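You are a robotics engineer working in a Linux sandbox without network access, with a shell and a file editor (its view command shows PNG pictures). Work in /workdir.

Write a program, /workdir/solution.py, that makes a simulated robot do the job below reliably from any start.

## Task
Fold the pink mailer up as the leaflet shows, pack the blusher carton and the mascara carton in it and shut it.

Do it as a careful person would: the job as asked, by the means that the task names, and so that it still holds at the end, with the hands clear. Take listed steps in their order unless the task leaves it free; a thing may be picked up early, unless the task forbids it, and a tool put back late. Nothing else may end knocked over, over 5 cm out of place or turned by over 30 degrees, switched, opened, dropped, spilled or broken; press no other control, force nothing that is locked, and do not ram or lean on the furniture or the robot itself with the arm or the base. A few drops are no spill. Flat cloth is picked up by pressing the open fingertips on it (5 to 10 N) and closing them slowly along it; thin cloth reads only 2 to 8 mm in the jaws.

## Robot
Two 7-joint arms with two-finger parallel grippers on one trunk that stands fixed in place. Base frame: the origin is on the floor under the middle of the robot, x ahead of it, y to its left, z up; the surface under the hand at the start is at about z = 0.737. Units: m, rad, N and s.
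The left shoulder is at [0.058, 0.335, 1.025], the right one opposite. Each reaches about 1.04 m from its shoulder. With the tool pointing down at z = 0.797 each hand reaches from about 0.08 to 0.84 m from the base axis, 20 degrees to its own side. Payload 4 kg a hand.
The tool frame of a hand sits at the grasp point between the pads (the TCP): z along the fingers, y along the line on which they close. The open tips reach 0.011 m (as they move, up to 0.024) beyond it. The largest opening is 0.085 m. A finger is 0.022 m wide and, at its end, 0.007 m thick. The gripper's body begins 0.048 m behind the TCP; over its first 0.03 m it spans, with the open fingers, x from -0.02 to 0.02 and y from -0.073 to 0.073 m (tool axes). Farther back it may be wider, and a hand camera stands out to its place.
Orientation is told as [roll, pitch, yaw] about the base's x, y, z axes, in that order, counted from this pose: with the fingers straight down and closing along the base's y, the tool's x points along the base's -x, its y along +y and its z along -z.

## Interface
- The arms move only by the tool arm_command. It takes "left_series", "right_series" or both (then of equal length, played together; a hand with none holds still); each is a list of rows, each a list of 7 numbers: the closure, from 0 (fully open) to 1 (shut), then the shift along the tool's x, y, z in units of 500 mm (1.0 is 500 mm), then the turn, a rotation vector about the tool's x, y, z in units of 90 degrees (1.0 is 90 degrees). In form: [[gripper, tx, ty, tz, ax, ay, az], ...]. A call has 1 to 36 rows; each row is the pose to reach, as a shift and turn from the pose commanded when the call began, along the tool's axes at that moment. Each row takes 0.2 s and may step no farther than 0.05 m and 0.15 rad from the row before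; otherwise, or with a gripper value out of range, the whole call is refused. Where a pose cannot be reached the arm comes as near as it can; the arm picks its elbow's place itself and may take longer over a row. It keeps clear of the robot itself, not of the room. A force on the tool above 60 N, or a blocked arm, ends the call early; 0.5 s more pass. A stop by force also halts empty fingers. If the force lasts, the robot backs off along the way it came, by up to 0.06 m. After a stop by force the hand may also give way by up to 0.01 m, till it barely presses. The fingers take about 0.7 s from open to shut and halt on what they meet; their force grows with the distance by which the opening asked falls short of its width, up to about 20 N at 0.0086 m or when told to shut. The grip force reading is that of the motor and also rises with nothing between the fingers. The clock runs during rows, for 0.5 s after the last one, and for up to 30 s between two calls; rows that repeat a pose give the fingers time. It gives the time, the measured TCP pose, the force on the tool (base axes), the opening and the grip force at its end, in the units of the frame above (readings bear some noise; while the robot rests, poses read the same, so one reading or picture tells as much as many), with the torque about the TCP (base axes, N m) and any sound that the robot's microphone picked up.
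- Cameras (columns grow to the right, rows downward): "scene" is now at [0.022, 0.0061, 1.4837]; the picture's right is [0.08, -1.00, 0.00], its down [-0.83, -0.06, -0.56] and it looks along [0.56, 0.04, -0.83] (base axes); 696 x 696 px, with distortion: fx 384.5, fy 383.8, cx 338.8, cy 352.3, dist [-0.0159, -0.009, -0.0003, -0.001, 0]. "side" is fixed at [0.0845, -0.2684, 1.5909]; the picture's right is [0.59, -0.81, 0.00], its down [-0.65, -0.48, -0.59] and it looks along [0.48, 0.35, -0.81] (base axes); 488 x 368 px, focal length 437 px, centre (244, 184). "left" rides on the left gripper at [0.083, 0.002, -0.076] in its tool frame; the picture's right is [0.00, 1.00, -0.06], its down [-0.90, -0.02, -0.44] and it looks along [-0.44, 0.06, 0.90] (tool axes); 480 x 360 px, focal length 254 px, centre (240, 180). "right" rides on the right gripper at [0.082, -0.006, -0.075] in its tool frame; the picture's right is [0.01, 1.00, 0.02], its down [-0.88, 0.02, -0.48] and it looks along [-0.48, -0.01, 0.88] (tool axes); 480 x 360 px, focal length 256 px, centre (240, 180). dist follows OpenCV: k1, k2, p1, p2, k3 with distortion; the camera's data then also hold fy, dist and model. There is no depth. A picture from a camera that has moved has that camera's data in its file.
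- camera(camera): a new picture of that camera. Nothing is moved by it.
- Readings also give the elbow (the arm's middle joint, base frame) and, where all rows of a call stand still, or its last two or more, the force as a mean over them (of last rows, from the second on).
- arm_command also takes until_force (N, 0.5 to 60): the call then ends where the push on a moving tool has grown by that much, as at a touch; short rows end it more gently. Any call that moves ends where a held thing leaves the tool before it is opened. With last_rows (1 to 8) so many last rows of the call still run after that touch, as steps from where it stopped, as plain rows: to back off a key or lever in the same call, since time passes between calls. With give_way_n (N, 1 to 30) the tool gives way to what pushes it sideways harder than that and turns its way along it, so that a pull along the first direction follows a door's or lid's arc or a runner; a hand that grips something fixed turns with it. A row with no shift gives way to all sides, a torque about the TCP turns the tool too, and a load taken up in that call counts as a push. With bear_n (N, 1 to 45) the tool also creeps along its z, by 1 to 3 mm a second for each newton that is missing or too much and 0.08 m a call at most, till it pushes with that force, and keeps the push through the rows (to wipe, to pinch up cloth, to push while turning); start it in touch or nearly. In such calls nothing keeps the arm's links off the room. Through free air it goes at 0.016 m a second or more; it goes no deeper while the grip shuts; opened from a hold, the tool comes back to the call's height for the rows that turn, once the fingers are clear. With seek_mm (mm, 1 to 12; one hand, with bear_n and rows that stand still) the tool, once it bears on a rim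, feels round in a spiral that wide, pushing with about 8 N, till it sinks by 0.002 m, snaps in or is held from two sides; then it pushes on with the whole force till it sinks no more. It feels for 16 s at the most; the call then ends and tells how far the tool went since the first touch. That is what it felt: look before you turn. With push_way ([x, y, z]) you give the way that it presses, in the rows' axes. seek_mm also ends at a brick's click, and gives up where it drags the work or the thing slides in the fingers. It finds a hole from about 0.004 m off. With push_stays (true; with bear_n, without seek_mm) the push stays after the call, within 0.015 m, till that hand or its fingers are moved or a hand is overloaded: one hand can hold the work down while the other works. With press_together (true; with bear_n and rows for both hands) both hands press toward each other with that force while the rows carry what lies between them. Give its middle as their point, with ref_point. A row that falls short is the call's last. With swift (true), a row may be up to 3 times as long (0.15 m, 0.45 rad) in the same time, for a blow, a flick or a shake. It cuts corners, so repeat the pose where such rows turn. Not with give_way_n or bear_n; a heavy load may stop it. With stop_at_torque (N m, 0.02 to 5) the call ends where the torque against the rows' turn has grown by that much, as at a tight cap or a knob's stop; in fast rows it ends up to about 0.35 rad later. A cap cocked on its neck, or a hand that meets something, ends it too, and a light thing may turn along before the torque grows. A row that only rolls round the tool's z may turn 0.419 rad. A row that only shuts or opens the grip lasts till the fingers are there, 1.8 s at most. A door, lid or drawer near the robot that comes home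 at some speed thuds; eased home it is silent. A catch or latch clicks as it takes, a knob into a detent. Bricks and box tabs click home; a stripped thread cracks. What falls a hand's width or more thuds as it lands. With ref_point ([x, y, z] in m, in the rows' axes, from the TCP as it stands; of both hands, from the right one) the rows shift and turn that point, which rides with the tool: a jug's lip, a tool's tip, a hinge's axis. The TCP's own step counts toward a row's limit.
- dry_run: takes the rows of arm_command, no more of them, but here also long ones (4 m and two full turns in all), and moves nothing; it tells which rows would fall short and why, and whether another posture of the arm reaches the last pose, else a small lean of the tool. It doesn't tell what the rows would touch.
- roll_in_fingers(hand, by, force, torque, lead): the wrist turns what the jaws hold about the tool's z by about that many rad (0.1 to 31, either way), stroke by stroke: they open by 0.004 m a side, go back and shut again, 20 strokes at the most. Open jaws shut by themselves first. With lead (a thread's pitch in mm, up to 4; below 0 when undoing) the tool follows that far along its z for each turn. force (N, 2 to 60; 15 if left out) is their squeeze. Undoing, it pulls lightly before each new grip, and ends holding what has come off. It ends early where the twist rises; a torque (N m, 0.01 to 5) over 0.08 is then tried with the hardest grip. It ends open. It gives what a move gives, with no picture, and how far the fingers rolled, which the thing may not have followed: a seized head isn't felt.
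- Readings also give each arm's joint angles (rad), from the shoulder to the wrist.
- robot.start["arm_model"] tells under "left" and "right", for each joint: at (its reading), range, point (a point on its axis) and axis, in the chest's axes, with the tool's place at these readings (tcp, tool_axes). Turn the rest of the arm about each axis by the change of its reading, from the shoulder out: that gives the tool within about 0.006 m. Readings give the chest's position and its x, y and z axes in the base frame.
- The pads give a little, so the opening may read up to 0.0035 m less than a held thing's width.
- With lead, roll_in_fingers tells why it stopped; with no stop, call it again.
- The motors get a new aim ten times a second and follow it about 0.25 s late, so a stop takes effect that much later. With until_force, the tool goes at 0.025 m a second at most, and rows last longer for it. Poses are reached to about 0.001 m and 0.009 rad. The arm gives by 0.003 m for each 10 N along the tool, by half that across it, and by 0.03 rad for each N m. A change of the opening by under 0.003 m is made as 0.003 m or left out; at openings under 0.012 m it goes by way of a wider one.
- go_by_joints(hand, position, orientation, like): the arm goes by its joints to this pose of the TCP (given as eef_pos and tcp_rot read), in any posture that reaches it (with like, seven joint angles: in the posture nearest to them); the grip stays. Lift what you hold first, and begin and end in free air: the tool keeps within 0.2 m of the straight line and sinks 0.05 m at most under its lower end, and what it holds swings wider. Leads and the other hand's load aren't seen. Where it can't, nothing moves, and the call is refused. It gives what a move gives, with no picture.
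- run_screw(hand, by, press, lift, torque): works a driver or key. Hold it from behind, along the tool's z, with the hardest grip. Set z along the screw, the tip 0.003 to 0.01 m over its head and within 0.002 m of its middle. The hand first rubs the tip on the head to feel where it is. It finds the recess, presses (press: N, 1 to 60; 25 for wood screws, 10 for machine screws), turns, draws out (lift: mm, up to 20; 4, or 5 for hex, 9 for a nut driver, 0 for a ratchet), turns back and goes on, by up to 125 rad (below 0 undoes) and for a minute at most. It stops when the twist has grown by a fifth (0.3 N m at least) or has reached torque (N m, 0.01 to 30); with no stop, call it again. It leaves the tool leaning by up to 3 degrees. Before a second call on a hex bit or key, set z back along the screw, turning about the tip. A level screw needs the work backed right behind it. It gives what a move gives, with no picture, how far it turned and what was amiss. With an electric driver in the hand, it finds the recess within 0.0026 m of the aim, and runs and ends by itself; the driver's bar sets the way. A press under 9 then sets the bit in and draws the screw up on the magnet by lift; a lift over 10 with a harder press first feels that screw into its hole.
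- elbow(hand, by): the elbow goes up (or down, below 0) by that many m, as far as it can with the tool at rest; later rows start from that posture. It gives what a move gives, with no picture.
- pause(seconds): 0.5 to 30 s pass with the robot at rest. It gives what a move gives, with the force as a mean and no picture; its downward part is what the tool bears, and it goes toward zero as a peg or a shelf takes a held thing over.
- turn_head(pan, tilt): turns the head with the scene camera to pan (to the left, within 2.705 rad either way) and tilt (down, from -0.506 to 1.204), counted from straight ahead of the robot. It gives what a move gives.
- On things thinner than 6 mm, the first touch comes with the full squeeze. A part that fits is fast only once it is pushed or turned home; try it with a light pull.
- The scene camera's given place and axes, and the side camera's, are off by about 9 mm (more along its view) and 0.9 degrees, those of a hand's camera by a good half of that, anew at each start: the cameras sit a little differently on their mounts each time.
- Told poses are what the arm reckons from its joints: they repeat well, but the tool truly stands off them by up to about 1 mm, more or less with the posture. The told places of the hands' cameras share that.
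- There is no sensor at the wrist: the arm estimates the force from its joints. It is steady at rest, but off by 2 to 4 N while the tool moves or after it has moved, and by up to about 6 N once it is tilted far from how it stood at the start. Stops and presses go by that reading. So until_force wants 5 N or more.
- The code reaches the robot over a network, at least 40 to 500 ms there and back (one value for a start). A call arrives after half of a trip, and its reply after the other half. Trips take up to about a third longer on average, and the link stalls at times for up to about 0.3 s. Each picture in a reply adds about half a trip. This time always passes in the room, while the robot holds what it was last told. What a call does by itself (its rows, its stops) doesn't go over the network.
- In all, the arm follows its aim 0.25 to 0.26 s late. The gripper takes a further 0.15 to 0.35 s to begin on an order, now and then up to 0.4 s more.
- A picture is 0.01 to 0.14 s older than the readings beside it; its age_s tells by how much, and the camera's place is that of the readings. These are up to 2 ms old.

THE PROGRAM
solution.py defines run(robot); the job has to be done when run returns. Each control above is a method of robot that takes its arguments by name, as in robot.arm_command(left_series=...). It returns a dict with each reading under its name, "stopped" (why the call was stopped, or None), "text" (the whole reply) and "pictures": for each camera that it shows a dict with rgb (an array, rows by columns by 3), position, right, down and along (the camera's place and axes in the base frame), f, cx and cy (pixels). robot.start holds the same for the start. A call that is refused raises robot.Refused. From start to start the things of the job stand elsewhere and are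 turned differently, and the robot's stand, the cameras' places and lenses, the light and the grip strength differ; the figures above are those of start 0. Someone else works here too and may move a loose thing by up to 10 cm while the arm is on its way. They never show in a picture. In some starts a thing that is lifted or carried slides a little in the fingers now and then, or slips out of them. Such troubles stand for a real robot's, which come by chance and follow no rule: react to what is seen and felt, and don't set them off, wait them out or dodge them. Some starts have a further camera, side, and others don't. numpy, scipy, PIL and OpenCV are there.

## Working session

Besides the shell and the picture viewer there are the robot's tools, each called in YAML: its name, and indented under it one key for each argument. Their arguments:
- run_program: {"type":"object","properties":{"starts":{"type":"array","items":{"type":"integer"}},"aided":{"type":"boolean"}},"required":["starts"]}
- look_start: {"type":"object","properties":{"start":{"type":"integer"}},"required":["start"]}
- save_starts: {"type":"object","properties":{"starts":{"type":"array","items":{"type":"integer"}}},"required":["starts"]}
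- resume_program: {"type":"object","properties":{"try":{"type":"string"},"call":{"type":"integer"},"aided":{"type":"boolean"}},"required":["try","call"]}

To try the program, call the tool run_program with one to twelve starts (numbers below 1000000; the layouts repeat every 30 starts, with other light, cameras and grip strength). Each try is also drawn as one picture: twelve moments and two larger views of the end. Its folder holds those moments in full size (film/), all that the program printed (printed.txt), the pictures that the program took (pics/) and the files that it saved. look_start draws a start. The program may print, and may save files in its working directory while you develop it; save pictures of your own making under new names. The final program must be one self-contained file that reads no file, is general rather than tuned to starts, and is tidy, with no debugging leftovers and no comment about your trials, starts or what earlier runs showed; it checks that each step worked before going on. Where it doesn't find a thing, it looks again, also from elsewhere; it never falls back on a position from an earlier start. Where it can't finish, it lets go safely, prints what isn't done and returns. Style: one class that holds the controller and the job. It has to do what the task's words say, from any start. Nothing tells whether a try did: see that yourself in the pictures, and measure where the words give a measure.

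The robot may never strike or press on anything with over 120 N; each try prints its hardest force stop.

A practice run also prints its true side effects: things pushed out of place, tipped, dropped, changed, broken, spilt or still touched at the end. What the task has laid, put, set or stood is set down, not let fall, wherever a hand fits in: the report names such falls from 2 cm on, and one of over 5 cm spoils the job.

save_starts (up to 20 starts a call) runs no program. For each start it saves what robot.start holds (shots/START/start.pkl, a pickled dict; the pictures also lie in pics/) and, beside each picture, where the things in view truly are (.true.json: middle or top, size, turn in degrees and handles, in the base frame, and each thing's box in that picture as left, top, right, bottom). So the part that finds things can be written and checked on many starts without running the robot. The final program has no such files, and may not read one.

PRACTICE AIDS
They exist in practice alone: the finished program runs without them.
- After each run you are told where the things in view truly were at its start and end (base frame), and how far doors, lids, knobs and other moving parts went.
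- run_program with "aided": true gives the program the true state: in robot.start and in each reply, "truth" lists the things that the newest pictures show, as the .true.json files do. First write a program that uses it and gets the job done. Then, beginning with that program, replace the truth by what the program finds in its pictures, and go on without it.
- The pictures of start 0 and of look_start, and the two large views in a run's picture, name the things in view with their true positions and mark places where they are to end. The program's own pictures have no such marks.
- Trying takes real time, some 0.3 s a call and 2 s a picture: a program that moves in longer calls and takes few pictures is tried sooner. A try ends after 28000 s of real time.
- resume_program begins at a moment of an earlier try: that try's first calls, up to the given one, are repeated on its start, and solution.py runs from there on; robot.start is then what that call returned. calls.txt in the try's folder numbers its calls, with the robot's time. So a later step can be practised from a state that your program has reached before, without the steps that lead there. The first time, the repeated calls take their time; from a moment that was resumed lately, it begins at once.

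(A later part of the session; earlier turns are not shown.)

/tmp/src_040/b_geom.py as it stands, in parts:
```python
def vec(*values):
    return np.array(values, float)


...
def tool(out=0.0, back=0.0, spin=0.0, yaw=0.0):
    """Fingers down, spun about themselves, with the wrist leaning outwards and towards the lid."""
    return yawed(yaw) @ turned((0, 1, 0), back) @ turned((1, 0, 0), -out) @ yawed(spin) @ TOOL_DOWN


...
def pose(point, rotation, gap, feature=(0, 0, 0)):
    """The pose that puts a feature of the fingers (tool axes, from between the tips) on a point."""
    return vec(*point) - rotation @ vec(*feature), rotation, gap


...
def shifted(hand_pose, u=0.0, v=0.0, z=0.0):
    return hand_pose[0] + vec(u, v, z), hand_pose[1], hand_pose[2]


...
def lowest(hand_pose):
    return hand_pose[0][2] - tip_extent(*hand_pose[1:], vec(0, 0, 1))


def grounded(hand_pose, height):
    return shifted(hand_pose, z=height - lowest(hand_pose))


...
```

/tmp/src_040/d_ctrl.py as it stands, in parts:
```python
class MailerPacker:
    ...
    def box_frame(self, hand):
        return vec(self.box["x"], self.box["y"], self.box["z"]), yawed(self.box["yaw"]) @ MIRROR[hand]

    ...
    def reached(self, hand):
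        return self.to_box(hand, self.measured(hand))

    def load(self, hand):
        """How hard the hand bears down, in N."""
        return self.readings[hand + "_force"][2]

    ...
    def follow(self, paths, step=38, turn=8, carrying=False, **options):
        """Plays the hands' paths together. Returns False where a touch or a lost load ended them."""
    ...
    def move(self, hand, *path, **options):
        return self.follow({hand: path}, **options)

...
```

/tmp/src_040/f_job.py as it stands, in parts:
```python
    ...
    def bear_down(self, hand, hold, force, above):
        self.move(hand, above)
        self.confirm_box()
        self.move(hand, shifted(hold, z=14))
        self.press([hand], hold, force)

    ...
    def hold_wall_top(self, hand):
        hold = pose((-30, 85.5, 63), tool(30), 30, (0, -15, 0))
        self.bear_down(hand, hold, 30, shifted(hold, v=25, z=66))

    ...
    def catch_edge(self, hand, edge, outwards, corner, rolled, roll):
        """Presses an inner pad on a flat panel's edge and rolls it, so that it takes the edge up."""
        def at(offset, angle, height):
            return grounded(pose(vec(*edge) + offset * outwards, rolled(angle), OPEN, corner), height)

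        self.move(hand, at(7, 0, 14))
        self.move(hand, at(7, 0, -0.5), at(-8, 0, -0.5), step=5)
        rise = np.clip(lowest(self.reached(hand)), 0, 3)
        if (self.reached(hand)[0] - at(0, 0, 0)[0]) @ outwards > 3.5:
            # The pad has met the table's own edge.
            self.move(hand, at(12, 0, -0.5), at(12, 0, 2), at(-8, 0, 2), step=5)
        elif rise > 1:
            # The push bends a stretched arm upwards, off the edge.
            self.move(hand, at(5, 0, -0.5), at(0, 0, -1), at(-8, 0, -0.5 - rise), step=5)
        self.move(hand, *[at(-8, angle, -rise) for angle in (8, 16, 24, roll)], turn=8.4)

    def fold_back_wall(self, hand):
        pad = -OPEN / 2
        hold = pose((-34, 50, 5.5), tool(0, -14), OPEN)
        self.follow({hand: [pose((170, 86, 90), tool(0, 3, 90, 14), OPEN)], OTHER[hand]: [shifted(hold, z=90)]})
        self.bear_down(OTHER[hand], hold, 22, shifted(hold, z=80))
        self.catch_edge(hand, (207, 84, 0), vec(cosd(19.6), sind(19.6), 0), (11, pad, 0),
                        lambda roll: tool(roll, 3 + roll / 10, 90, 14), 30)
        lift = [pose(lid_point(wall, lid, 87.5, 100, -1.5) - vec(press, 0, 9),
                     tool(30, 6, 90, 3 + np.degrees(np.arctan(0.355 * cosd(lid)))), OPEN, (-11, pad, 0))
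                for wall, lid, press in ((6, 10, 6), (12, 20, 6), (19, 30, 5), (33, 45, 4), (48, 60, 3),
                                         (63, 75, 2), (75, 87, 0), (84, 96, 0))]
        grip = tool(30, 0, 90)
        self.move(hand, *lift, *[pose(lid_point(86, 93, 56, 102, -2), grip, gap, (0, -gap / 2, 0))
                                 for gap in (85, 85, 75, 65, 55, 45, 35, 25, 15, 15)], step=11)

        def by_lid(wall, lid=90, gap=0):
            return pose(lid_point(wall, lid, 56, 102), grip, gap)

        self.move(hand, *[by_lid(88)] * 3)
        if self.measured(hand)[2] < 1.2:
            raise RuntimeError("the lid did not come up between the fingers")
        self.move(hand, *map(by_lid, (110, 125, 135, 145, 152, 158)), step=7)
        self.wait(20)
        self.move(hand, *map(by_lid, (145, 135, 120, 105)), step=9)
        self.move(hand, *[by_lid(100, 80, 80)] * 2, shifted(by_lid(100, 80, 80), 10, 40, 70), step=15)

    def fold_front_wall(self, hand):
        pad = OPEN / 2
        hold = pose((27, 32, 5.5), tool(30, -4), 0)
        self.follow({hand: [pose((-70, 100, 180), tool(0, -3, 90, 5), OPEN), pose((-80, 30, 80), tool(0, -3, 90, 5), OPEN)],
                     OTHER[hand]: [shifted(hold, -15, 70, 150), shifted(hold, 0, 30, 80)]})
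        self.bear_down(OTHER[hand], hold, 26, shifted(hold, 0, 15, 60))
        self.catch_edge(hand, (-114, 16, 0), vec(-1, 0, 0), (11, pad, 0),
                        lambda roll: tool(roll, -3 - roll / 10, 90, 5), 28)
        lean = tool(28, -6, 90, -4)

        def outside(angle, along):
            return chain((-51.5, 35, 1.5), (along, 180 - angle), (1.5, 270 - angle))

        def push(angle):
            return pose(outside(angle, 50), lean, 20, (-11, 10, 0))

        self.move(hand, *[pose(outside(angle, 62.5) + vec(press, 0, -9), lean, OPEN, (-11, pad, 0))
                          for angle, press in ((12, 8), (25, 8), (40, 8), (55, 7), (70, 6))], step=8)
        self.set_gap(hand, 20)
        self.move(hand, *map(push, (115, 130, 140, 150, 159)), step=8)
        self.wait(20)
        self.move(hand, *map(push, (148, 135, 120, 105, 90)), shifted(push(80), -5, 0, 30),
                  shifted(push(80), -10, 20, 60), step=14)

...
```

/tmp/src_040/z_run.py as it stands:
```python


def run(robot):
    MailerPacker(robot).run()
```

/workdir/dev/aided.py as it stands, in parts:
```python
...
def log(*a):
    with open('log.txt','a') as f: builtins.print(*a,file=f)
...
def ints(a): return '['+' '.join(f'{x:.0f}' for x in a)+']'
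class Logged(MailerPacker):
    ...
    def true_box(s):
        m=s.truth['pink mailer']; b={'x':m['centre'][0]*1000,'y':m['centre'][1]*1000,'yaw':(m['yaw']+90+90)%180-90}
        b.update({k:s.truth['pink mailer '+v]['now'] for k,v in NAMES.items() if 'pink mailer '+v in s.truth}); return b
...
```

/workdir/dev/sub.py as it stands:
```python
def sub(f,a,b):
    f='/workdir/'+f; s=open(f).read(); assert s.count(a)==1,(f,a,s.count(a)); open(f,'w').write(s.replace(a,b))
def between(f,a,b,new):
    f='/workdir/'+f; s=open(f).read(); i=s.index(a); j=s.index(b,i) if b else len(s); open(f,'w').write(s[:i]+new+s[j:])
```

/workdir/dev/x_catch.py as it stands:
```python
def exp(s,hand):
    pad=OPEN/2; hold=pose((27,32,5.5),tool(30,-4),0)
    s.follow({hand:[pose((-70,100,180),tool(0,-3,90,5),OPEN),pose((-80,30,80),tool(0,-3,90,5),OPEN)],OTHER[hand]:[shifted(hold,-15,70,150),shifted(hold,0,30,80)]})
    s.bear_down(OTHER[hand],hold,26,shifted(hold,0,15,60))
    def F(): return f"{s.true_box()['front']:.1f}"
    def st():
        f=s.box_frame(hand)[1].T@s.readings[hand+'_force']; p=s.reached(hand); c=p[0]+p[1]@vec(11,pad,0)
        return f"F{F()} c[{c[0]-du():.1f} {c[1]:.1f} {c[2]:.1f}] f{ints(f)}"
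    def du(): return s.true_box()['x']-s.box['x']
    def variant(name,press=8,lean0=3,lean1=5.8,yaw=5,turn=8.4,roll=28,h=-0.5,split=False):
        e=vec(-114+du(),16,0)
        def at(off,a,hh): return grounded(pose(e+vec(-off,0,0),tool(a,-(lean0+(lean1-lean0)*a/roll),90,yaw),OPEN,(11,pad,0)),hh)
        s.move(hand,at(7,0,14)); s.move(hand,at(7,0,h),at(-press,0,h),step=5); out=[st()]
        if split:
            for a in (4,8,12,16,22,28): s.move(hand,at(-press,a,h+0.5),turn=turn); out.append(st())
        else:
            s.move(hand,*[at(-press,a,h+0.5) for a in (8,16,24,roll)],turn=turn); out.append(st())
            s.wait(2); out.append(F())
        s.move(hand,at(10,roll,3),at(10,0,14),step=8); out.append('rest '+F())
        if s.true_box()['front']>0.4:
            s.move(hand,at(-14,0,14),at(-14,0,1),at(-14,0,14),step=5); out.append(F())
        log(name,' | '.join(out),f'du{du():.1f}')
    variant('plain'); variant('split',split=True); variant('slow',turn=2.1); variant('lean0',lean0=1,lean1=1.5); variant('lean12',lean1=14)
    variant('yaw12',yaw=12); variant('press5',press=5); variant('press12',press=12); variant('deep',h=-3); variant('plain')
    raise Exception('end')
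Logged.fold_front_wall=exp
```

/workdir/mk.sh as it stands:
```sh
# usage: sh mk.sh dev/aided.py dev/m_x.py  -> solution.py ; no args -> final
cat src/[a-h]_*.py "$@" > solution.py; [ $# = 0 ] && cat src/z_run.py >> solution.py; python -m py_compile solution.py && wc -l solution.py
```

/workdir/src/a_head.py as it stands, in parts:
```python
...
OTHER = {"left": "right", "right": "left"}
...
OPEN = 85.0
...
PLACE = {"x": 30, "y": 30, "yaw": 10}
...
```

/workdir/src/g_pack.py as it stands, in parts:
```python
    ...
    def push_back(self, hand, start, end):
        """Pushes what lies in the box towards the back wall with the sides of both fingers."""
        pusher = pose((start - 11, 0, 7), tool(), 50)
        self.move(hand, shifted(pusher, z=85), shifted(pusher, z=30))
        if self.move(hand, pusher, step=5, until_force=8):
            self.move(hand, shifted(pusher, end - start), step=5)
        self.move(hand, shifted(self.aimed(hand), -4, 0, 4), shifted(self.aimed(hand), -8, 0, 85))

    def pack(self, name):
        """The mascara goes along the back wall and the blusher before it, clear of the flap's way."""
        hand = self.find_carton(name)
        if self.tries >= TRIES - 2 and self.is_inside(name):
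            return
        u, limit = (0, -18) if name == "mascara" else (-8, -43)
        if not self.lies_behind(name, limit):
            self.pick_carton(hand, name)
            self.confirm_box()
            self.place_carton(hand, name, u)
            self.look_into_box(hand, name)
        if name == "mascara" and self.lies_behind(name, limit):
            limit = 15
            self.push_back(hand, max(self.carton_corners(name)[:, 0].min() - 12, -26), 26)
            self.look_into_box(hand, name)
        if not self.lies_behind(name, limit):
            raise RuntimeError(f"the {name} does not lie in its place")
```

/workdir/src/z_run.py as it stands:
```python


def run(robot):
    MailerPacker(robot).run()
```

```bash
cd /workdir && cat runs/042_start46/log.txt | cut -c1-330 | head -20
```

```text
#10 t123 front wall LID=-27 lBE=-24 rBE=-24 |off [-0 -0 -0] moved [0 0 0] q0.96 cf 0.99/1
plain F0.8 c[-114.5 17.1 0.4] f[-8 2 -0] | F4.6 c[-112.5 16.1 11.8] f[-5 -0 -1] | 4.6 | rest 0.7 | -0.0 du4.9
split F-0.0 c[-114.1 16.6 0.3] f[-8 1 3] | F1.3 c[-113.7 16.6 2.0] f[-7 2 0] | F2.8 c[-113.4 16.4 3.6] f[-7 1 -0] | F3.7 c[-113.2 16.3 4.9] f[-7 2 0] | F5.4 c[-113.7 16.1 7.1] f[-6 1 -1] | F6.2 c[-113.3 16.3 8.8] f[-7 1 -1] | F6.1 c[-112.7 16.0 11.0] f[-5 -1 -0] | rest 0.4 du7.9
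slow F0.1 c[-113.4 16.7 0.4] f[-10 1 5] | F6.7 c[-112.5 16.5 11.1] f[-5 0 1] | 6.7 | rest 0.2 du8.9
lean0 F0.1 c[-112.4 16.6 0.2] f[-8 0 5] | F1.0 c[-111.1 16.5 10.8] f[-6 1 4] | 1.0 | rest 1.0 | 0.0 du10.9
lean12 F-0.0 c[-111.7 17.3 0.3] f[-8 0 3] | F4.8 c[-112.5 17.2 11.4] f[-8 -1 2] | 4.8 | rest 0.6 | 0.0 du11.9
yaw12 F-0.0 c[-109.9 17.0 0.3] f[-7 -0 4] | F3.0 c[-109.7 16.6 10.9] f[-6 -0 1] | 3.0 | rest 1.1 | -0.0 du12.9
press5 F0.0 c[-111.3 16.4 0.2] f[-5 -2 1] | F1.3 c[-110.7 16.5 11.0] f[-5 1 -0] | 1.3 | rest 1.3 | -0.0 du12.9
press12 F-0.0 c[-110.2 18.1 0.4] f[-9 2 3] | F2.3 c[-110.3 17.8 11.0] f[-9 2 3] | 2.3 | rest 1.1 | -0.0 du14.9
deep F-0.0 c[-109.8 15.9 0.0] f[-7 0 9] | F1.2 c[-110.0 16.5 10.8] f[-5 0 7] | 1.1 | rest 1.2 | -0.0 du14.9
plain F-0.0 c[-109.7 15.9 0.2] f[-4 -2 4] | F0.9 c[-109.7 16.5 11.0] f[-7 -1 2] | 0.9 | rest 0.9 | -0.0 du14.9
CRASH front wall ^^^
                 {"front": 86, "left front ear": -20, "right front ear": -20},
                 ^^^^^^^^^^^^^^^^^^^^^^^^^^^^^^^^^^^^^^^^^^^^^^^^^^^^^^^^^^^^^
                 lambda: self.box["front"] > 65)
                 ^^^^^^^^^^^^^^^^^^^^^^^^^^^^^^^
  File "solution.py", line 1126, in persist
    action()
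    ~~~~~~^^
  File "solution.py", line 1145, in <lambda>
```

```bash
cd /workdir && python - <<'EOF'
s=open('dev/x_catch.py').read()
s=s.replace("        e=vec(-114+du(),16,0)\n","        s.box.update({k:s.true_box()[k] for k in PLACE}); e=vec(-114,16,0)\n")
s=s.replace("f'du{du():.1f}')","f'du{du():.1f} dyaw',s.true_box()['yaw']-s.box['yaw'])")
a=s.index("    variant('plain')"); b=s.index("    raise Exception")
s=s[:a]+"""    variant('yaw12',yaw=12); variant('yaw8',yaw=8); variant('yaw16',yaw=16); variant('plain'); variant('yaw12 lean10',yaw=12,lean1=10)
    variant('yaw12 lean3',yaw=12,lean1=3); variant('yaw12 press5',yaw=12,press=5); variant('yaw12 high',yaw=12,h=0.5); variant('yaw20',yaw=20)
"""+s[b:]
open('dev/x_catch.py','w').write(s)
EOF
sh mk.sh dev/aided.py dev/cfg.py dev/x_catch.py
```

```text
1331 solution.py
```

resume_program:
  try: "041_start46"
  call: 46
  aided: true

```text
start 46: the program ran to its end; ended at 218 s after 60 calls; force stops 0; side effects: mailer is still touched; picture: runs/043_start46/film.png
truly, at the start (base frame, m): pink mailer middle [0.38, 0.098, 0.735], turned -59.0 degrees; blusher carton middle [0.58, -0.208, 0.743], turned -86.0 degrees; pink mailer inside top [0.383, 0.1, 0.737], turned -59.0 degrees; mascara carton middle [0.554, 0.386, 0.743], turned -63.0 degrees; pink mailer right inner wall middle [0.478, -0.064, 0.735], turned to -0.0 degrees (shut 90.0, open 0.0); pink mailer right wall top middle [0.46, -0.035, 0.735], turned to -0.0 degrees (shut 90.0, open 0.0); pink mailer left lid wing middle [0.468, 0.268, 0.735], turned to 0.0 degrees (shut 90.0, open 0.0); pink mailer right outer wall middle [0.442, -0.005, 0.735], turned to -0.0 degrees (shut 90.0, open 0.0); pink mailer right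 back ear middle [0.505, 0.048, 0.735], turned to 0.0 degrees (shut 90.0, open 0.0); pink mailer tuck flap middle [0.587, 0.223, 0.735], turned to -0.0 degrees (shut 90.0, open 0.0); pink mailer right front ear middle [0.366, -0.037, 0.735], turned to -0.0 degrees (shut 90.0, open 0.0); pink mailer left back ear middle [0.394, 0.232, 0.735], turned to 0.0 degrees (shut 90.0, open 0.0); pink mailer lid middle [0.52, 0.183, 0.735], turned to -0.0 degrees (shut 90.0, open 0.0); pink mailer right lid wing middle [0.572, 0.097, 0.735], turned to 0.0 degrees (shut 90.0, open 0.0); pink mailer back wall middle [0.451, 0.141, 0.735], turned to -0.0 degrees (shut 90.0, open 0.0); pink mailer left inner wall middle [0.282, 0.259, 0.735], turned to -0.0 degrees (shut 90.0, open 0.0)
truly, at the end (base frame, m): pink mailer middle [0.42, 0.032, 0.735], turned -84.0 degrees; blusher carton middle [0.58, -0.208, 0.743], turned -86.0 degrees; pink mailer inside top [0.424, 0.033, 0.737], turned -84.0 degrees; mascara carton middle [0.554, 0.386, 0.743], turned -63.0 degrees; pink mailer front wall middle [0.338, 0.025, 0.735], turned to 0.0 degrees (shut 90.0, open 0.0); pink mailer back wall middle [0.476, 0.038, 0.767], turned to 82.6 degrees (shut 90.0, open 0.0); pink mailer left back ear middle [0.474, 0.144, 0.764], turned to -23.6 degrees (shut 90.0, open 0.0); pink mailer right front ear middle [0.35, -0.082, 0.735], turned to 0.0 degrees (shut 90.0, open 0.0); pink mailer left outer wall middle [0.409, 0.152, 0.735], turned to 0.0 degrees (shut 90.0, open 0.0); pink mailer lid middle [0.508, 0.041, 0.839], turned to -28.0 degrees (shut 90.0, open 0.0); pink mailer left wall top middle [0.406, 0.187, 0.735], turned to 0.5 degrees (shut 90.0, open 0.0); pink mailer left lid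 wing middle [0.499, 0.141, 0.839], turned to 0.6 degrees (shut 90.0, open 0.0); pink mailer right outer wall middle [0.432, -0.087, 0.735], turned to 0.0 degrees (shut 90.0, open 0.0); pink mailer left front ear middle [0.329, 0.132, 0.735], turned to 0.0 degrees (shut 90.0, open 0.0); pink mailer left inner wall middle [0.402, 0.22, 0.736], turned to -0.0 degrees (shut 90.0, open 0.0); pink mailer right wall top middle [0.435, -0.122, 0.735], turned to 0.5 degrees (shut 90.0, open 0.0)
truly, parts that move: pink mailer right inner wall turns from 90 (shut) to 0 (open) degrees: -0 at the start, -0 to -0 on the way, -0 at the end; pink mailer right wall top turns from 90 (shut) to 0 (open) degrees: -0 at the start, -0 to 0.5 on the way, 0.5 at the end; pink mailer left lid wing turns from 90 (shut) to 0 (open) degrees: 0 at the start, 0 to 0.8 on the way, 0.6 at the end; pink mailer right outer wall turns from 90 (shut) to 0 (open) degrees: -0 at the start, -0 to -0 on the way, 0 at the end; pink mailer right back ear turns from 90 (shut) to 0 (open) degrees: 0 at the start, -23.7 to 0 on the way, -23.7 at the end; pink mailer tuck flap turns from 90 (shut) to 0 (open) degrees: -0 at the start, -0 to -0 on the way, -0 at the end; pink mailer right front ear turns from 90 (shut) to 0 (open) degrees: -0 at the start, -0 to -0 on the way, 0 at the end; pink mailer left back ear turns from 90 (shut) to 0 (open) degrees: 0 at the start, -23.7 to 0 on the way, -23.6 at the end
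```

```bash
cd /workdir && cat runs/043_start46/log.txt | cut -c1-330 | head -11
```

```text
#10 t123 front wall LID=-27 lBE=-24 rBE=-24 |off [1 0 -0] moved [-1 -0 0] q0.96 cf 0.99/2
yaw12 F0.8 c[-114.3 16.9 0.5] f[-8 3 -1] | F0.1 c[-110.4 15.1 12.1] f[-2 -2 0] | 0.1 | rest 0.1 du3.0 dyaw 1.0
yaw8 F-0.0 c[-109.1 14.6 3.1] f[-3 -0 6] | F-0.0 c[-108.2 15.1 13.4] f[-3 1 6] | -0.0 | rest 0.0 du0.0 dyaw 0.0
yaw16 F-0.0 c[-113.8 16.9 1.1] f[-8 2 3] | F0.0 c[-109.2 15.5 12.4] f[-2 -0 2] | 0.0 | rest 0.0 du2.0 dyaw 1.0
plain F-0.0 c[-111.3 15.6 3.0] f[-5 1 7] | F-0.0 c[-109.9 15.2 13.5] f[-5 -3 5] | -0.0 | rest 0.0 du2.0 dyaw 1.0
yaw12 lean10 F-0.0 c[-108.0 14.6 2.9] f[-4 -1 5] | F-0.0 c[-108.3 15.2 13.6] f[-5 0 4] | -0.0 | rest 0.0 du0.0 dyaw 0.0
yaw12 lean3 F0.0 c[-114.5 16.6 0.7] f[-11 -0 4] | F0.2 c[-110.4 15.8 11.3] f[-5 2 2] | 0.2 | rest 0.2 du1.0 dyaw 1.0
yaw12 press5 F0.0 c[-114.2 16.6 0.3] f[-7 -2 1] | F0.1 c[-111.4 16.6 11.8] f[-4 -1 2] | 0.1 | rest 0.1 du1.0 dyaw 0.0
yaw12 high F-0.0 c[-107.7 16.0 2.9] f[-3 0 5] | F-0.0 c[-107.7 16.4 13.5] f[-4 1 7] | -0.0 | rest 0.0 du0.0 dyaw 0.0
yaw20 F-0.0 c[-114.0 17.6 0.2] f[-10 1 4] | F0.0 c[-107.9 16.4 10.9] f[-1 -2 2] | 0.0 | rest 0.0 du1.0 dyaw 2.0
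CRASH front wall ^^^
```

```bash
cd /workdir && cat > dev/x_catch.py <<'EOF'

def exp(s,hand):
    pad=OPEN/2; hold=pose((27,32,5.5),tool(30,-4),0)
    s.follow({hand:[pose((-70,100,180),tool(0,-3,90,5),OPEN),pose((-80,30,80),tool(0,-3,90,5),OPEN)],OTHER[hand]:[shifted(hold,-15,70,150),shifted(hold,0,30,80)]})
    s.bear_down(OTHER[hand],hold,26,shifted(hold,0,15,60))
    def F(): return f"{s.true_box()['front']:.1f}"
    def st():
        f=s.box_frame(hand)[1].T@s.readings[hand+'_force']; p=s.reached(hand); c=p[0]+p[1]@vec(11,pad,0)
        return f"F{F()} c[{c[0]-du():.1f} {c[2]:.1f}] f{ints(f)}"
    def du(): return s.true_box()['x']-s.box['x']
    def variant(name,path,press=8,lean0=3,yaw=5,turn=8.4,h=-0.5,split=False):
        s.box.update({k:s.true_box()[k] for k in PLACE}); e=vec(-114,20,0)
        def at(off,a,l,hh): return grounded(pose(e+vec(-off,0,0),tool(a,-l,90,yaw),OPEN,(11,pad,0)),hh)
        s.move(hand,at(7,0,lean0,14)); s.move(hand,*[at(7,0,lean0,h-0.5)]*3,at(-press,0,lean0,h),step=5); out=[st()]
        if split:
            for a,l in path: s.move(hand,at(-press,a,l,h+0.5),turn=turn); out.append(st())
        else:
            s.move(hand,*[at(-press,a,l,h+0.5) for a,l in path],turn=turn); out.append(st())
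        s.move(hand,at(10,*path[-1],3),at(10,0,3,14),step=8)
        if s.true_box()['front']>0.3: s.move(hand,at(-14,0,3,14),at(-14,0,3,1),at(-14,0,3,14),step=5)
        log(name,' | '.join(out),f'du{du():.0f} dyaw',s.true_box()['yaw']-s.box['yaw'],f'hold{s.load(OTHER[hand]):.0f}')
    plain=[(8,3.8),(16,4.6),(24,5.4),(28,5.8)]
    exec(VARIANTS)
    raise Exception('end')
Logged.fold_front_wall=exp
VARIANTS='''
variant('plain',plain)
variant('slow',plain,turn=3)
variant('lean14',[(28,14)],turn=5)
variant('leanfirst',[(2,10),(10,14),(28,14)],turn=5)
variant('yaw2',plain,yaw=2)
variant('yaw2 lean14',[(28,14)],yaw=2,turn=5)
variant('yaw2 leanfirst',[(2,10),(10,14),(28,14)],yaw=2,turn=5)
variant('yaw0 leanfirst',[(2,10),(10,14),(28,20)],yaw=0,turn=5)
variant('yaw10 split',[(3,3),(6,3),(10,4),(16,5)],yaw=10,split=True)
variant('yaw10 leanfirst',[(2,10),(10,14),(28,14)],yaw=10,turn=5)
variant('leanonly',[(0,8),(0,14),(0,20),(0,28)],yaw=0,split=True)
variant('plain',plain)
'''
EOF
sh mk.sh dev/aided.py dev/cfg.py dev/x_catch.py
```

```text
1343 solution.py
```

resume_program:
  try: "041_start46"
  call: 46
  aided: true

```text
start 46: the program ran to its end; ended at 257 s after 79 calls; force stops 0; side effects: mailer is still touched; mailer left dust is still touched; picture: runs/044_start46/film.png
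truly, at the start (base frame, m): pink mailer middle [0.38, 0.098, 0.735], turned -59.0 degrees; blusher carton middle [0.58, -0.208, 0.743], turned -86.0 degrees; pink mailer inside top [0.383, 0.1, 0.737], turned -59.0 degrees; mascara carton middle [0.554, 0.386, 0.743], turned -63.0 degrees; pink mailer right inner wall middle [0.478, -0.064, 0.735], turned to -0.0 degrees (shut 90.0, open 0.0); pink mailer right wall top middle [0.46, -0.035, 0.735], turned to -0.0 degrees (shut 90.0, open 0.0); pink mailer left lid wing middle [0.468, 0.268, 0.735], turned to 0.0 degrees (shut 90.0, open 0.0); pink mailer right outer wall middle [0.442, -0.005, 0.735], turned to -0.0 degrees (shut 90.0, open 0.0); pink mailer right back ear middle [0.505, 0.048, 0.735], turned to 0.0 degrees (shut 90.0, open 0.0); pink mailer tuck flap middle [0.587, 0.223, 0.735], turned to -0.0 degrees (shut 90.0, open 0.0); pink mailer right front ear middle [0.366, -0.037, 0.735], turned to -0.0 degrees (shut 90.0, open 0.0); pink mailer left back ear middle [0.394, 0.232, 0.735], turned to 0.0 degrees (shut 90.0, open 0.0); pink mailer lid middle [0.52, 0.183, 0.735], turned to -0.0 degrees (shut 90.0, open 0.0); pink mailer right lid wing middle [0.572, 0.097, 0.735], turned to 0.0 degrees (shut 90.0, open 0.0); pink mailer back wall middle [0.451, 0.141, 0.735], turned to -0.0 degrees (shut 90.0, open 0.0); pink mailer left inner wall middle [0.282, 0.259, 0.735], turned to -0.0 degrees (shut 90.0, open 0.0)
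truly, at the end (base frame, m): pink mailer middle [0.431, 0.031, 0.735], turned -75.0 degrees; blusher carton middle [0.58, -0.208, 0.743], turned -86.0 degrees; pink mailer inside top [0.435, 0.032, 0.737], turned -75.0 degrees; mascara carton middle [0.554, 0.386, 0.743], turned -63.0 degrees; pink mailer front wall middle [0.351, 0.011, 0.736], turned to 0.3 degrees (shut 90.0, open 0.0); pink mailer back wall middle [0.486, 0.046, 0.767], turned to 80.2 degrees (shut 90.0, open 0.0); pink mailer left back ear middle [0.468, 0.15, 0.763], turned to -23.6 degrees (shut 90.0, open 0.0); pink mailer right front ear middle [0.379, -0.093, 0.736], turned to 0.0 degrees (shut 90.0, open 0.0); pink mailer left outer wall middle [0.401, 0.148, 0.735], turned to 0.0 degrees (shut 90.0, open 0.0); pink mailer lid middle [0.521, 0.055, 0.837], turned to -28.3 degrees (shut 90.0, open 0.0); pink mailer left wall top middle [0.392, 0.181, 0.735], turned to 0.5 degrees (shut 90.0, open 0.0); pink mailer left lid wing middle [0.496, 0.152, 0.837], turned to 0.5 degrees (shut 90.0, open 0.0); pink mailer right outer wall middle [0.462, -0.085, 0.735], turned to 0.0 degrees (shut 90.0, open 0.0); pink mailer left front ear middle [0.325, 0.115, 0.736], turned to 0.0 degrees (shut 90.0, open 0.0); pink mailer left inner wall middle [0.384, 0.214, 0.736], turned to -0.0 degrees (shut 90.0, open 0.0); pink mailer right wall top middle [0.47, -0.118, 0.735], turned to 0.5 degrees (shut 90.0, open 0.0)
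truly, parts that move: pink mailer right inner wall turns from 90 (shut) to 0 (open) degrees: -0 at the start, -0 to -0 on the way, -0 at the end; pink mailer right wall top turns from 90 (shut) to 0 (open) degrees: -0 at the start, -0 to 0.5 on the way, 0.5 at the end; pink mailer left lid wing turns from 90 (shut) to 0 (open) degrees: 0 at the start, 0 to 0.8 on the way, 0.5 at the end; pink mailer right outer wall turns from 90 (shut) to 0 (open) degrees: -0 at the start, -0 to -0 on the way, 0 at the end; pink mailer right back ear turns from 90 (shut) to 0 (open) degrees: 0 at the start, -23.7 to 0 on the way, -23.6 at the end; pink mailer tuck flap turns from 90 (shut) to 0 (open) degrees: -0 at the start, -0 to -0 on the way, -0 at the end; pink mailer right front ear turns from 90 (shut) to 0 (open) degrees: -0 at the start, -0 to -0 on the way, 0 at the end; pink mailer left back ear turns from 90 (shut) to 0 (open) degrees: 0 at the start, -23.7 to 0 on the way, -23.6 at the end
```

```bash
cd /workdir && cat runs/044_start46/log.txt | cut -c1-330 | head -14
```

```text
#10 t123 front wall LID=-27 lBE=-24 rBE=-24 |off [-0 0 -0] moved [0 -0 0] q0.95 cf 0.99/2
plain F1.0 c[-113.9 0.6] f[-7 3 -0] | F1.8 c[-112.3 12.2] f[-6 -0 -1] du4 dyaw 1.0 hold26
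slow F-0.0 c[-114.0 0.6] f[-8 1 2] | F6.6 c[-112.4 10.9] f[-6 -0 -0] du3 dyaw 2.0 hold24
lean14 F-0.0 c[-114.0 0.2] f[-10 1 5] | F6.5 c[-113.5 11.4] f[-8 1 0] du2 dyaw 1.0 hold24
leanfirst F-0.0 c[-113.7 0.4] f[-9 1 4] | F5.8 c[-113.0 11.5] f[-10 1 2] du1 dyaw 1.0 hold24
yaw2 F-0.0 c[-114.3 0.2] f[-11 1 2] | F6.0 c[-112.8 10.9] f[-8 -0 2] du2 dyaw 2.0 hold24
yaw2 lean14 F-0.0 c[-113.7 0.4] f[-8 0 3] | F4.0 c[-114.5 11.7] f[-9 1 4] du1 dyaw 1.0 hold24
yaw2 leanfirst F-0.0 c[-113.8 0.3] f[-9 3 5] | F2.0 c[-114.4 11.3] f[-12 4 5] du1 dyaw 1.0 hold24
yaw0 leanfirst F0.0 c[-114.0 0.2] f[-11 2 5] | F0.9 c[-116.0 11.5] f[-9 4 3] du2 dyaw 1.0 hold23
yaw10 split F-0.0 c[-113.7 0.3] f[-10 -1 7] | F1.0 c[-113.3 1.3] f[-9 -1 4] | F1.9 c[-113.4 2.4] f[-9 1 4] | F3.2 c[-112.9 4.0] f[-7 -1 3] | F5.0 c[-113.6 6.4] f[-7 1 2] du1 dyaw 1.0 hold23
yaw10 leanfirst F-0.0 c[-113.6 0.2] f[-11 1 6] | F7.0 c[-112.3 11.4] f[-6 1 4] du1 dyaw 1.0 hold23
leanonly F0.2 c[-113.7 0.4] f[-8 0 5] | F0.5 c[-113.3 0.7] f[-8 1 5] | F0.8 c[-113.7 1.1] f[-9 0 3] | F1.1 c[-113.2 1.7] f[-8 1 2] | F1.5 c[-113.0 2.5] f[-5 3 0] du1 dyaw 2.0 hold22
plain F0.0 c[-114.2 0.3] f[-9 1 5] | F6.7 c[-112.3 11.1] f[-8 1 5] du1 dyaw 1.0 hold21
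CRASH front wall ^^^
```

```bash
cd /workdir && python - <<'EOF'
s=open('dev/x_catch.py').read()
a=s.index("VARIANTS='''")
s=s[:a]+"""VARIANTS='''
for y,l in ((8,10),(5,6),(8,6),(11,10),(11,14),(5,10),(8,14),(11,6),(14,14)): variant(f'yaw{y} lean{l}',[(28,l)],yaw=y,turn=2.5)
variant('yaw8 lean10 press5',[(28,10)],yaw=8,turn=2.5,press=5)
variant('yaw8 lean10 high',[(28,10)],yaw=8,turn=2.5,h=0.7)
variant('yaw8 lean10 roll36',[(36,12)],yaw=8,turn=2.5)
'''
"""
open('dev/x_catch.py','w').write(s)
EOF
sh mk.sh dev/aided.py dev/cfg.py dev/x_catch.py
```

```text
1335 solution.py
```

resume_program:
  try: "041_start46"
  call: 46
  aided: true

```text
start 46: the program ran to its end; ended at 258 s after 70 calls; force stops 0; side effects: mailer is still touched; mailer left dust is still touched; picture: runs/045_start46/film.png
truly, at the start (base frame, m): pink mailer middle [0.38, 0.098, 0.735], turned -59.0 degrees; blusher carton middle [0.58, -0.208, 0.743], turned -86.0 degrees; pink mailer inside top [0.383, 0.1, 0.737], turned -59.0 degrees; mascara carton middle [0.554, 0.386, 0.743], turned -63.0 degrees; pink mailer right inner wall middle [0.478, -0.064, 0.735], turned to -0.0 degrees (shut 90.0, open 0.0); pink mailer right wall top middle [0.46, -0.035, 0.735], turned to -0.0 degrees (shut 90.0, open 0.0); pink mailer left lid wing middle [0.468, 0.268, 0.735], turned to 0.0 degrees (shut 90.0, open 0.0); pink mailer right outer wall middle [0.442, -0.005, 0.735], turned to -0.0 degrees (shut 90.0, open 0.0); pink mailer right back ear middle [0.505, 0.048, 0.735], turned to 0.0 degrees (shut 90.0, open 0.0); pink mailer tuck flap middle [0.587, 0.223, 0.735], turned to -0.0 degrees (shut 90.0, open 0.0); pink mailer right front ear middle [0.366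, -0.037, 0.735], turned to -0.0 degrees (shut 90.0, open 0.0); pink mailer left back ear middle [0.394, 0.232, 0.735], turned to 0.0 degrees (shut 90.0, open 0.0); pink mailer lid middle [0.52, 0.183, 0.735], turned to -0.0 degrees (shut 90.0, open 0.0); pink mailer right lid wing middle [0.572, 0.097, 0.735], turned to 0.0 degrees (shut 90.0, open 0.0); pink mailer back wall middle [0.451, 0.141, 0.735], turned to -0.0 degrees (shut 90.0, open 0.0); pink mailer left inner wall middle [0.282, 0.259, 0.735], turned to -0.0 degrees (shut 90.0, open 0.0)
truly, at the end (base frame, m): pink mailer middle [0.428, 0.031, 0.735], turned -77.0 degrees; blusher carton middle [0.58, -0.208, 0.743], turned -86.0 degrees; pink mailer inside top [0.432, 0.032, 0.737], turned -77.0 degrees; mascara carton middle [0.554, 0.386, 0.743], turned -63.0 degrees; pink mailer front wall middle [0.348, 0.013, 0.735], turned to 0.0 degrees (shut 90.0, open 0.0); pink mailer back wall middle [0.483, 0.044, 0.767], turned to 80.5 degrees (shut 90.0, open 0.0); pink mailer left back ear middle [0.468, 0.149, 0.764], turned to -23.6 degrees (shut 90.0, open 0.0); pink mailer right front ear middle [0.373, -0.092, 0.735], turned to 0.0 degrees (shut 90.0, open 0.0); pink mailer left outer wall middle [0.401, 0.148, 0.735], turned to 0.0 degrees (shut 90.0, open 0.0); pink mailer right outer wall middle [0.455, -0.086, 0.735], turned to 0.0 degrees (shut 90.0, open 0.0); pink mailer lid middle [0.518, 0.052, 0.837], turned to -28.2 degrees (shut 90.0, open 0.0); pink mailer left wall top middle [0.393, 0.182, 0.735], turned to 0.5 degrees (shut 90.0, open 0.0); pink mailer left lid wing middle [0.496, 0.149, 0.837], turned to 0.4 degrees (shut 90.0, open 0.0); pink mailer left front ear middle [0.325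, 0.118, 0.735], turned to 0.0 degrees (shut 90.0, open 0.0); pink mailer right wall top middle [0.463, -0.12, 0.735], turned to 0.5 degrees (shut 90.0, open 0.0); pink mailer right back ear middle [0.516, -0.057, 0.764], turned to -23.6 degrees (shut 90.0, open 0.0)
truly, parts that move: pink mailer right inner wall turns from 90 (shut) to 0 (open) degrees: -0 at the start, -0 to -0 on the way, -0 at the end; pink mailer right wall top turns from 90 (shut) to 0 (open) degrees: -0 at the start, -0 to 0.5 on the way, 0.5 at the end; pink mailer left lid wing turns from 90 (shut) to 0 (open) degrees: 0 at the start, 0 to 0.8 on the way, 0.4 at the end; pink mailer right outer wall turns from 90 (shut) to 0 (open) degrees: -0 at the start, -0 to -0 on the way, 0 at the end; pink mailer right back ear turns from 90 (shut) to 0 (open) degrees: 0 at the start, -23.7 to 0 on the way, -23.6 at the end; pink mailer tuck flap turns from 90 (shut) to 0 (open) degrees: -0 at the start, -0 to -0 on the way, -0 at the end; pink mailer right front ear turns from 90 (shut) to 0 (open) degrees: -0 at the start, -0 to -0 on the way, 0 at the end; pink mailer left back ear turns from 90 (shut) to 0 (open) degrees: 0 at the start, -23.7 to 0 on the way, -23.6 at the end
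```

```bash
cd /workdir && cat runs/045_start46/log.txt | cut -c1-330 | head -13
```

```text
#10 t123 front wall LID=-27 lBE=-24 rBE=-24 |off [0 -0 -0] moved [-0 0 0] q0.96 cf 0.99/2
yaw8 lean10 F0.9 c[-113.8 0.3] f[-6 3 1] | F7.0 c[-111.8 11.5] f[-5 -1 -0] du3 dyaw 2.0 hold23
yaw5 lean6 F0.1 c[-114.0 0.4] f[-8 2 2] | F6.2 c[-112.5 11.1] f[-6 -1 2] du3 dyaw 1.0 hold23
yaw8 lean6 F-0.0 c[-114.2 0.7] f[-8 1 3] | F7.6 c[-112.2 11.0] f[-6 0 1] du2 dyaw 1.0 hold22
yaw11 lean10 F-0.0 c[-113.3 0.5] f[-8 2 3] | F7.1 c[-112.1 11.3] f[-6 -1 -1] du1 dyaw 2.0 hold22
yaw11 lean14 F-0.0 c[-114.8 0.2] f[-10 -1 3] | F7.4 c[-112.8 11.5] f[-6 0 2] du2 dyaw 1.0 hold21
yaw5 lean10 F0.1 c[-113.8 0.0] f[-12 -1 4] | F6.8 c[-113.4 11.2] f[-6 1 2] du1 dyaw 1.0 hold22
yaw8 lean14 F-0.0 c[-113.5 0.3] f[-11 1 4] | F7.1 c[-112.9 11.4] f[-6 -1 3] du1 dyaw 1.0 hold22
yaw11 lean6 F-0.0 c[-113.6 0.3] f[-11 1 2] | F5.9 c[-112.3 11.0] f[-6 1 3] du1 dyaw 1.0 hold22
yaw14 lean14 F-0.0 c[-113.6 0.2] f[-9 2 2] | F0.4 c[-110.2 12.4] f[-4 -1 -1] du2 dyaw 2.0 hold21
yaw8 lean10 press5 F-0.0 c[-113.9 0.3] f[-8 -1 3] | F1.6 c[-113.2 11.7] f[-5 0 1] du0 dyaw 0.0 hold22
yaw8 lean10 high F-0.0 c[-107.9 2.9] f[-4 0 3] | F-0.0 c[-108.8 13.7] f[-6 -0 4] du0 dyaw 0.0 hold21
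yaw8 lean10 roll36 F-0.0 c[-113.7 0.1] f[-8 3 3] | F7.2 c[-113.2 14.1] f[-7 2 1] du1 dyaw 1.0 hold21
```

```bash
cd /workdir && cat dev/sub.py && python - <<'EOF'
import sys; sys.path.insert(0,'dev')
from sub import *
f='src/f_job.py'
between(f,"        self.move(hand, at(7, 0, 14))\n","    def fold_back_wall",'''        push = -8 - self.tries / 2
        self.move(hand, at(7, 0, 14))
        self.move(hand, *[at(7, 0, -1)] * 3, at(push, 0, -1), step=5)
        rise = np.clip(lowest(self.reached(hand)), 0, 3)
        if (self.reached(hand)[0] - at(0, 0, 0)[0]) @ outwards > 3.5:
            # The pad has met the table's own edge.
            self.move(hand, at(12, 0, -0.5), at(12, 0, 2), at(push, 0, 2), step=5)
        elif rise > 1:
            # The push bends a stretched arm upwards, off the edge.
            self.move(hand, at(5, 0, -1), at(0, 0, -1.5), at(push, 0, -1 - rise), step=5)
        self.move(hand, *[at(push - part, roll * part, -rise) for part in (0.25, 0.5, 0.75, 1)], turn=2.6)

''')
sub(f,"""self.catch_edge(hand, (-114, 16, 0), vec(-1, 0, 0), (11, pad, 0),
                        lambda roll: tool(roll, -3 - roll / 10, 90, 5), 28)""","""self.catch_edge(hand, (-114, 18, 0), vec(-1, 0, 0), (11, pad, 0),
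                        lambda roll: tool(roll, -3 - roll / 5, 90, 6), 28)""")
sub(f,"for angle, press in ((12, 8), (25, 8), (40, 8), (55, 7), (70, 6))], step=8)","for angle, press in ((12, 10), (25, 10), (40, 9), (55, 7), (70, 6))], step=8, turn=2.6)")
EOF
sed -n '/def catch_edge/,/def fold_back_wall/p' src/f_job.py
```

```text
def sub(f,a,b):
    f='/workdir/'+f; s=open(f).read(); assert s.count(a)==1,(f,a,s.count(a)); open(f,'w').write(s.replace(a,b))
def between(f,a,b,new):
    f='/workdir/'+f; s=open(f).read(); i=s.index(a); j=s.index(b,i) if b else len(s); open(f,'w').write(s[:i]+new+s[j:])
    def catch_edge(self, hand, edge, outwards, corner, rolled, roll):
        """Presses an inner pad on a flat panel's edge and rolls it, so that it takes the edge up."""
        def at(offset, angle, height):
            return grounded(pose(vec(*edge) + offset * outwards, rolled(angle), OPEN, corner), height)

        push = -8 - self.tries / 2
        self.move(hand, at(7, 0, 14))
        self.move(hand, *[at(7, 0, -1)] * 3, at(push, 0, -1), step=5)
        rise = np.clip(lowest(self.reached(hand)), 0, 3)
        if (self.reached(hand)[0] - at(0, 0, 0)[0]) @ outwards > 3.5:
            # The pad has met the table's own edge.
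            self.move(hand, at(12, 0, -0.5), at(12, 0, 2), at(push, 0, 2), step=5)
        elif rise > 1:
            # The push bends a stretched arm upwards, off the edge.
            self.move(hand, at(5, 0, -1), at(0, 0, -1.5), at(push, 0, -1 - rise), step=5)
        self.move(hand, *[at(push - part, roll * part, -rise) for part in (0.25, 0.5, 0.75, 1)], turn=2.6)

    def fold_back_wall(self, hand):
```

```bash
cd /workdir && python - <<'EOF'
import sys; sys.path.insert(0,'dev')
from sub import *
f='src/g_pack.py'
sub(f,"""        pusher = pose((start - 11, 0, 7), tool(), 50)
""","""        pusher = pose((start - 11, 0, 7), tool(), 50)
        self.hold_wall_top(OTHER[hand])
""")
sub(f,"min() - 12, -26), 26)","min() - 12, -26), 23)")
EOF
echo "FROM=None;TO=None;RESUME=None" > dev/cfg.py; sh mk.sh dev/aided.py dev/cfg.py; cat dev/smoke.py | head -60; python dev/smoke.py 2 | tail -2
```

```text
1306 solution.py
"""Runs solution.py on the kinematic mock with drawn pictures; folds happen by magic."""
import sys,os; sys.path.insert(0,'/workdir/dev')
from mock import Mock,pickle
from layouts import truth
os.makedirs('/tmp/smoke',exist_ok=True); os.chdir('/tmp/smoke'); os.system('rm -f *')
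exec(compile(open('/workdir/solution.py').read(),'/workdir/solution.py','exec'))
N=int(sys.argv[1]) if len(sys.argv)>1 else 0; T=truth(N); m=T['pink mailer']
B={'x':m['centre'][0]*1000,'y':m['centre'][1]*1000,'z':m['centre'][2]*1000-1.5,'yaw':m['yaw']+90,**dict.fromkeys(HINGES,0.)}
C={k:dict(zip(('x','y','z','yaw','length','width','height'),(t['centre'][0]*1000,t['centre'][1]*1000,B['z'],t['yaw'],*np.multiply(t['size'],1000)))) for k in CARTONS for t in [T[k+' carton']]}
Z=dict.fromkeys(MOUNTS,0.)
class Cam(Mock):
    def reply(s):
        r=super().reply()
        for h in HANDS:
            p=r[h+'_eef_pos'].copy(); low=(B['z']+2.6+tip_reach(0))/1000
            if s.g[h]<0.001: p[2]=max(p[2],low)
            r[h+'_eef_pos']=p; r[h+'_gripper_force']=0.; r[h+'_force']=np.array([0,0,22. if s.__dict__.get('pressing') else 0])
        r['text']=s.__dict__.pop('heard',''); return r
    def turn_head(s,**k): return s.reply()
    def camera(s,camera):
        st=pickle.load(open(f'/workdir/shots/{N}/start.pkl','rb')); v=dict(st['pictures'][camera],camera=camera)
        if camera!='scene':
            R=s.cmd[camera][1]@(Rotation.from_euler('xyz',st[camera+'_tcp_rot']).as_matrix()@TOOL_DOWN).T
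            v.update(position=s.reply()[camera+'_eef_pos']+R@(v['position']-st[camera+'_eef_pos']),**{k:R@v[k] for k in ('right','down','along')})
        im=np.zeros_like(v['rgb']); im[:]=(130,120,100); im[filled(v,outlines(v,box_faces,{**Z,**B}))>0]=(170,100,140)
        free=clear_of_box(v,{**Z,**B},0)|clear_of_box(v,{**Z,**B},1) if B['front']>50 else 1
        for k,col in (('mascara',(22,22,24)),('blusher',(75,40,120))): im[(filled(v,outlines(v,carton_faces,{**Z,**C[k]}))&free)>0]=col
        v['rgb']=im; del v['camera']
        tr=[dict(name='pink mailer',centre=[B['x']/1000,B['y']/1000],yaw=B['yaw']-90,tilt=0,foot_top_z=[B['z']/1000])]+[dict(name='pink mailer '+n,now=B[k]) for k,n in globals().get('NAMES',{}).items()]
        tr+=[dict(name=k+' carton',centre=[c['x']/1000,c['y']/1000,c['z']/1000+.009],yaw=c['yaw'],tilt=0,size=T[k+' carton']['size']) for k,c in C.items()]
        return {'stopped':None,'text':'taken','pictures':{camera:v},'truth':tr}
R=Cam(N); P=MailerPacker
def hook(name,before=None,after=None):
    f=getattr(P,name)
    def g(s,*a,**k):
        if before: before(s,*a)
        try: return f(s,*a,**k)
        finally:
            if after: after(s,*a)
    setattr(P,name,g)
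def put(name,u): C[name].update(x=B['x']+u,y=B['y'],z=B['z']+3,yaw=90)
hook('look',lambda s,f=None:B.update(f or {}))
hook('drag',None,lambda s,*a:B.update({k:s.box[k] for k in PLACE}))
hook('press',lambda *a:setattr(R,'pressing',1),lambda *a:setattr(R,'pressing',0))
hook('hold_side_wall',lambda *a:setattr(R,'thick',.009),lambda *a:setattr(R,'thick',.003))
hook('pick_carton',lambda s,h,n:setattr(R,'thick',C[n]['width' if n=='mascara' else 'length']/1000))
hook('place_carton',None,lambda s,h,n,u:(put(n,u),setattr(R,'thick',.003)))
hook('push_back',None,lambda *a:put('mascara',33))
hook('roll_inner_wall',lambda *a:setattr(R,'heard','heard: click'))
run(R); os.system('cat log.txt 2>/dev/null | cut -c1-200'); sys.stdout.write(f'robot time {R.t:.0f}\n')
The mailer is folded, packed and shut.
robot time 623
```

```bash
cd /workdir && cat dev/coll.py | cut -c1-240 | head -70
```

```text
"""Reach and clearance of the job's steps on the mock."""
import sys,glob; sys.path.insert(0,'/workdir/dev')
from mock import *
from model import gripper_parts, prism
from scipy.spatial import ConvexHull
from functools import lru_cache
exec(''.join(open(f).read() for f in sorted(glob.glob('/workdir/src/[a-h]_*.py'))))
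MailerPacker.confirm_box=lambda s,*a:None; MailerPacker.note=lambda s,*a:None; MailerPacker.see_carton=lambda s,*a,**k:True; MailerPacker.look=lambda s,*a,**k:None
PN=['pad','follower','link','coupler']*2+['body','wrist','camera','plug','bulge']
@lru_cache(None)
def hulls(g):
    parts=gripper_parts(g); t=-tip_reach(g)
    parts[9]=prism([(46*cosd(a),46*sind(a)) for a in range(0,360,30)],t-125,t-350)
    parts[8]=prism([(37*cosd(a),37*sind(a)) for a in range(0,360,30)],t-85,t-125)+[np.array([(x,y,t-65) for x in (-25,25) for y in (-25,25)])]
    for x0,x1,y,z0,z1 in ((-58,-35,17,-108,-134),(40,80,45,-138,-168)): parts.append(prism([(x0,-y),(x1,-y),(x1,y),(x0,y)],t+z0,t+z1))
    V=[np.vstack(p) for p in parts]
    return [ConvexHull(v).equations for v in V],np.vstack([v[ConvexHull(v).vertices] for v in V])
def frames_of(b):
    T={}
    for k,(par,p,ax,_) in PANELS.items():
        if par is None: T[k]=np.eye(3),np.zeros(3); continue
        R=turned(ax,b[k]); Rp,tp=T[par]; T[k]=Rp@R,Rp@(p-R@p)+tp
    return T
@lru_cache(None)
def grid(k):
    o=PANELS[k][3]; pts=[a+(b-a)*t for a,b in zip(o,np.roll(o,-1,0)) for t in np.arange(0,1,5/max(5,np.linalg.norm(b-a)))]
    pts+=[(u,v) for u in np.arange(o[:,0].min(),o[:,0].max(),7) for v in np.arange(o[:,1].min(),o[:,1].max(),7) if cv2.pointPolygonTest(o.astype(np.float32),(u,v),False)>0]
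    return np.c_[np.array(pts),np.full(len(pts),1.5)]
def clearance(c,m,tag,skip,box,limit=6):
    T=frames_of(box); ks=[k for k in PANELS if k!='base' and abs(T[k][0][2,2])<0.98 or 'top' in k and box[k]]
    out={}; last={}
    for t,h,p,R,g,q in m.trace:
        if t!=tag: continue
        g=int(round(g*1000)); A=yawed(box['yaw']); tip=A.T@(p*1000+R[:,2]*tip_reach(g)-(box['x'],box['y'],box['z'])); R=A.T@R; H,V=hulls(g)
        W=V@R.T+tip; out['maxu']=max(out.get('maxu',0),W[W[:,2]<260,0].max(initial=0)); out['maxv']=max(out.get('maxv',0),abs(W[W[:,2]<200,1]).max(initial=0))
        for k in ks:
            if any(s in h+':'+k for s in skip): continue
            Q=(grid(k)@T[k][0].T+T[k][1]-tip)@R
            for n,E in zip(PN,H):
                d=(Q@E[:,:3].T+E[:,3]).max(1).min()-1.5
                key=f'{h[0]}.{n}/{k}'
                if d<min(limit,out.get(key,(99,))[0]): out[key]=(d,tip)
    return ' '.join(f"{k}={v:.0f}" if k[:3]=='max' else f"\n     {k}:{v[0]:.0f}@{v[1].round().astype(int).tolist()}" for k,v in out.items())
def trial(x,y,yaw=0,lid=-20,only=None,coll=False,lid2=-33):
    m=Mock(0); c=MailerPacker(m); c.box.update(x=x,y=y,yaw=yaw,z=745); n='left'; f='right'
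    c.cartons={'mascara':dict(x=x+150,y=300,z=745,yaw=40,length=120,width=24,height=18),'blusher':dict(x=x+170,y=-300,z=745,yaw=20,length=74,width=57,height=17)}
    exec(open('/workdir/dev/coll_steps.py').read(),env:=dict(globals(),c=c,m=m,n=n,f=f,lid=lid,lid2=lid2))
    for k in HANDS:
        p,R,g=c.to_base(k,pose((0,190,190),tool(35),0))
        c.call('go_by_joints',hand=k,position=p/1000,orientation=Rot.from_matrix(R@R0).as_euler('xyz'),like=[-0.8,0.7,-1.3,1.9,0.6,0.7,2.3])
    c.adopt_measured()
    for name,fn,skip,after in env['STEPS']:
        if not only or name in only:
            m.tag=name; fn(); m.tag=name+'>'; c.withdraw()
            if coll: print(name,clearance(c,m,name,skip,c.box),'| out',clearance(c,m,name+'>',[],dict(c.box,**after)))
        c.box.update(after)
    return f"{x,y,yaw,lid} t={m.t:.0f} "+' '.join(f"{t}/{h[0]}:{e*1000:.0f}j{at}" for (t,h),(e,at) in m.err.items())
```

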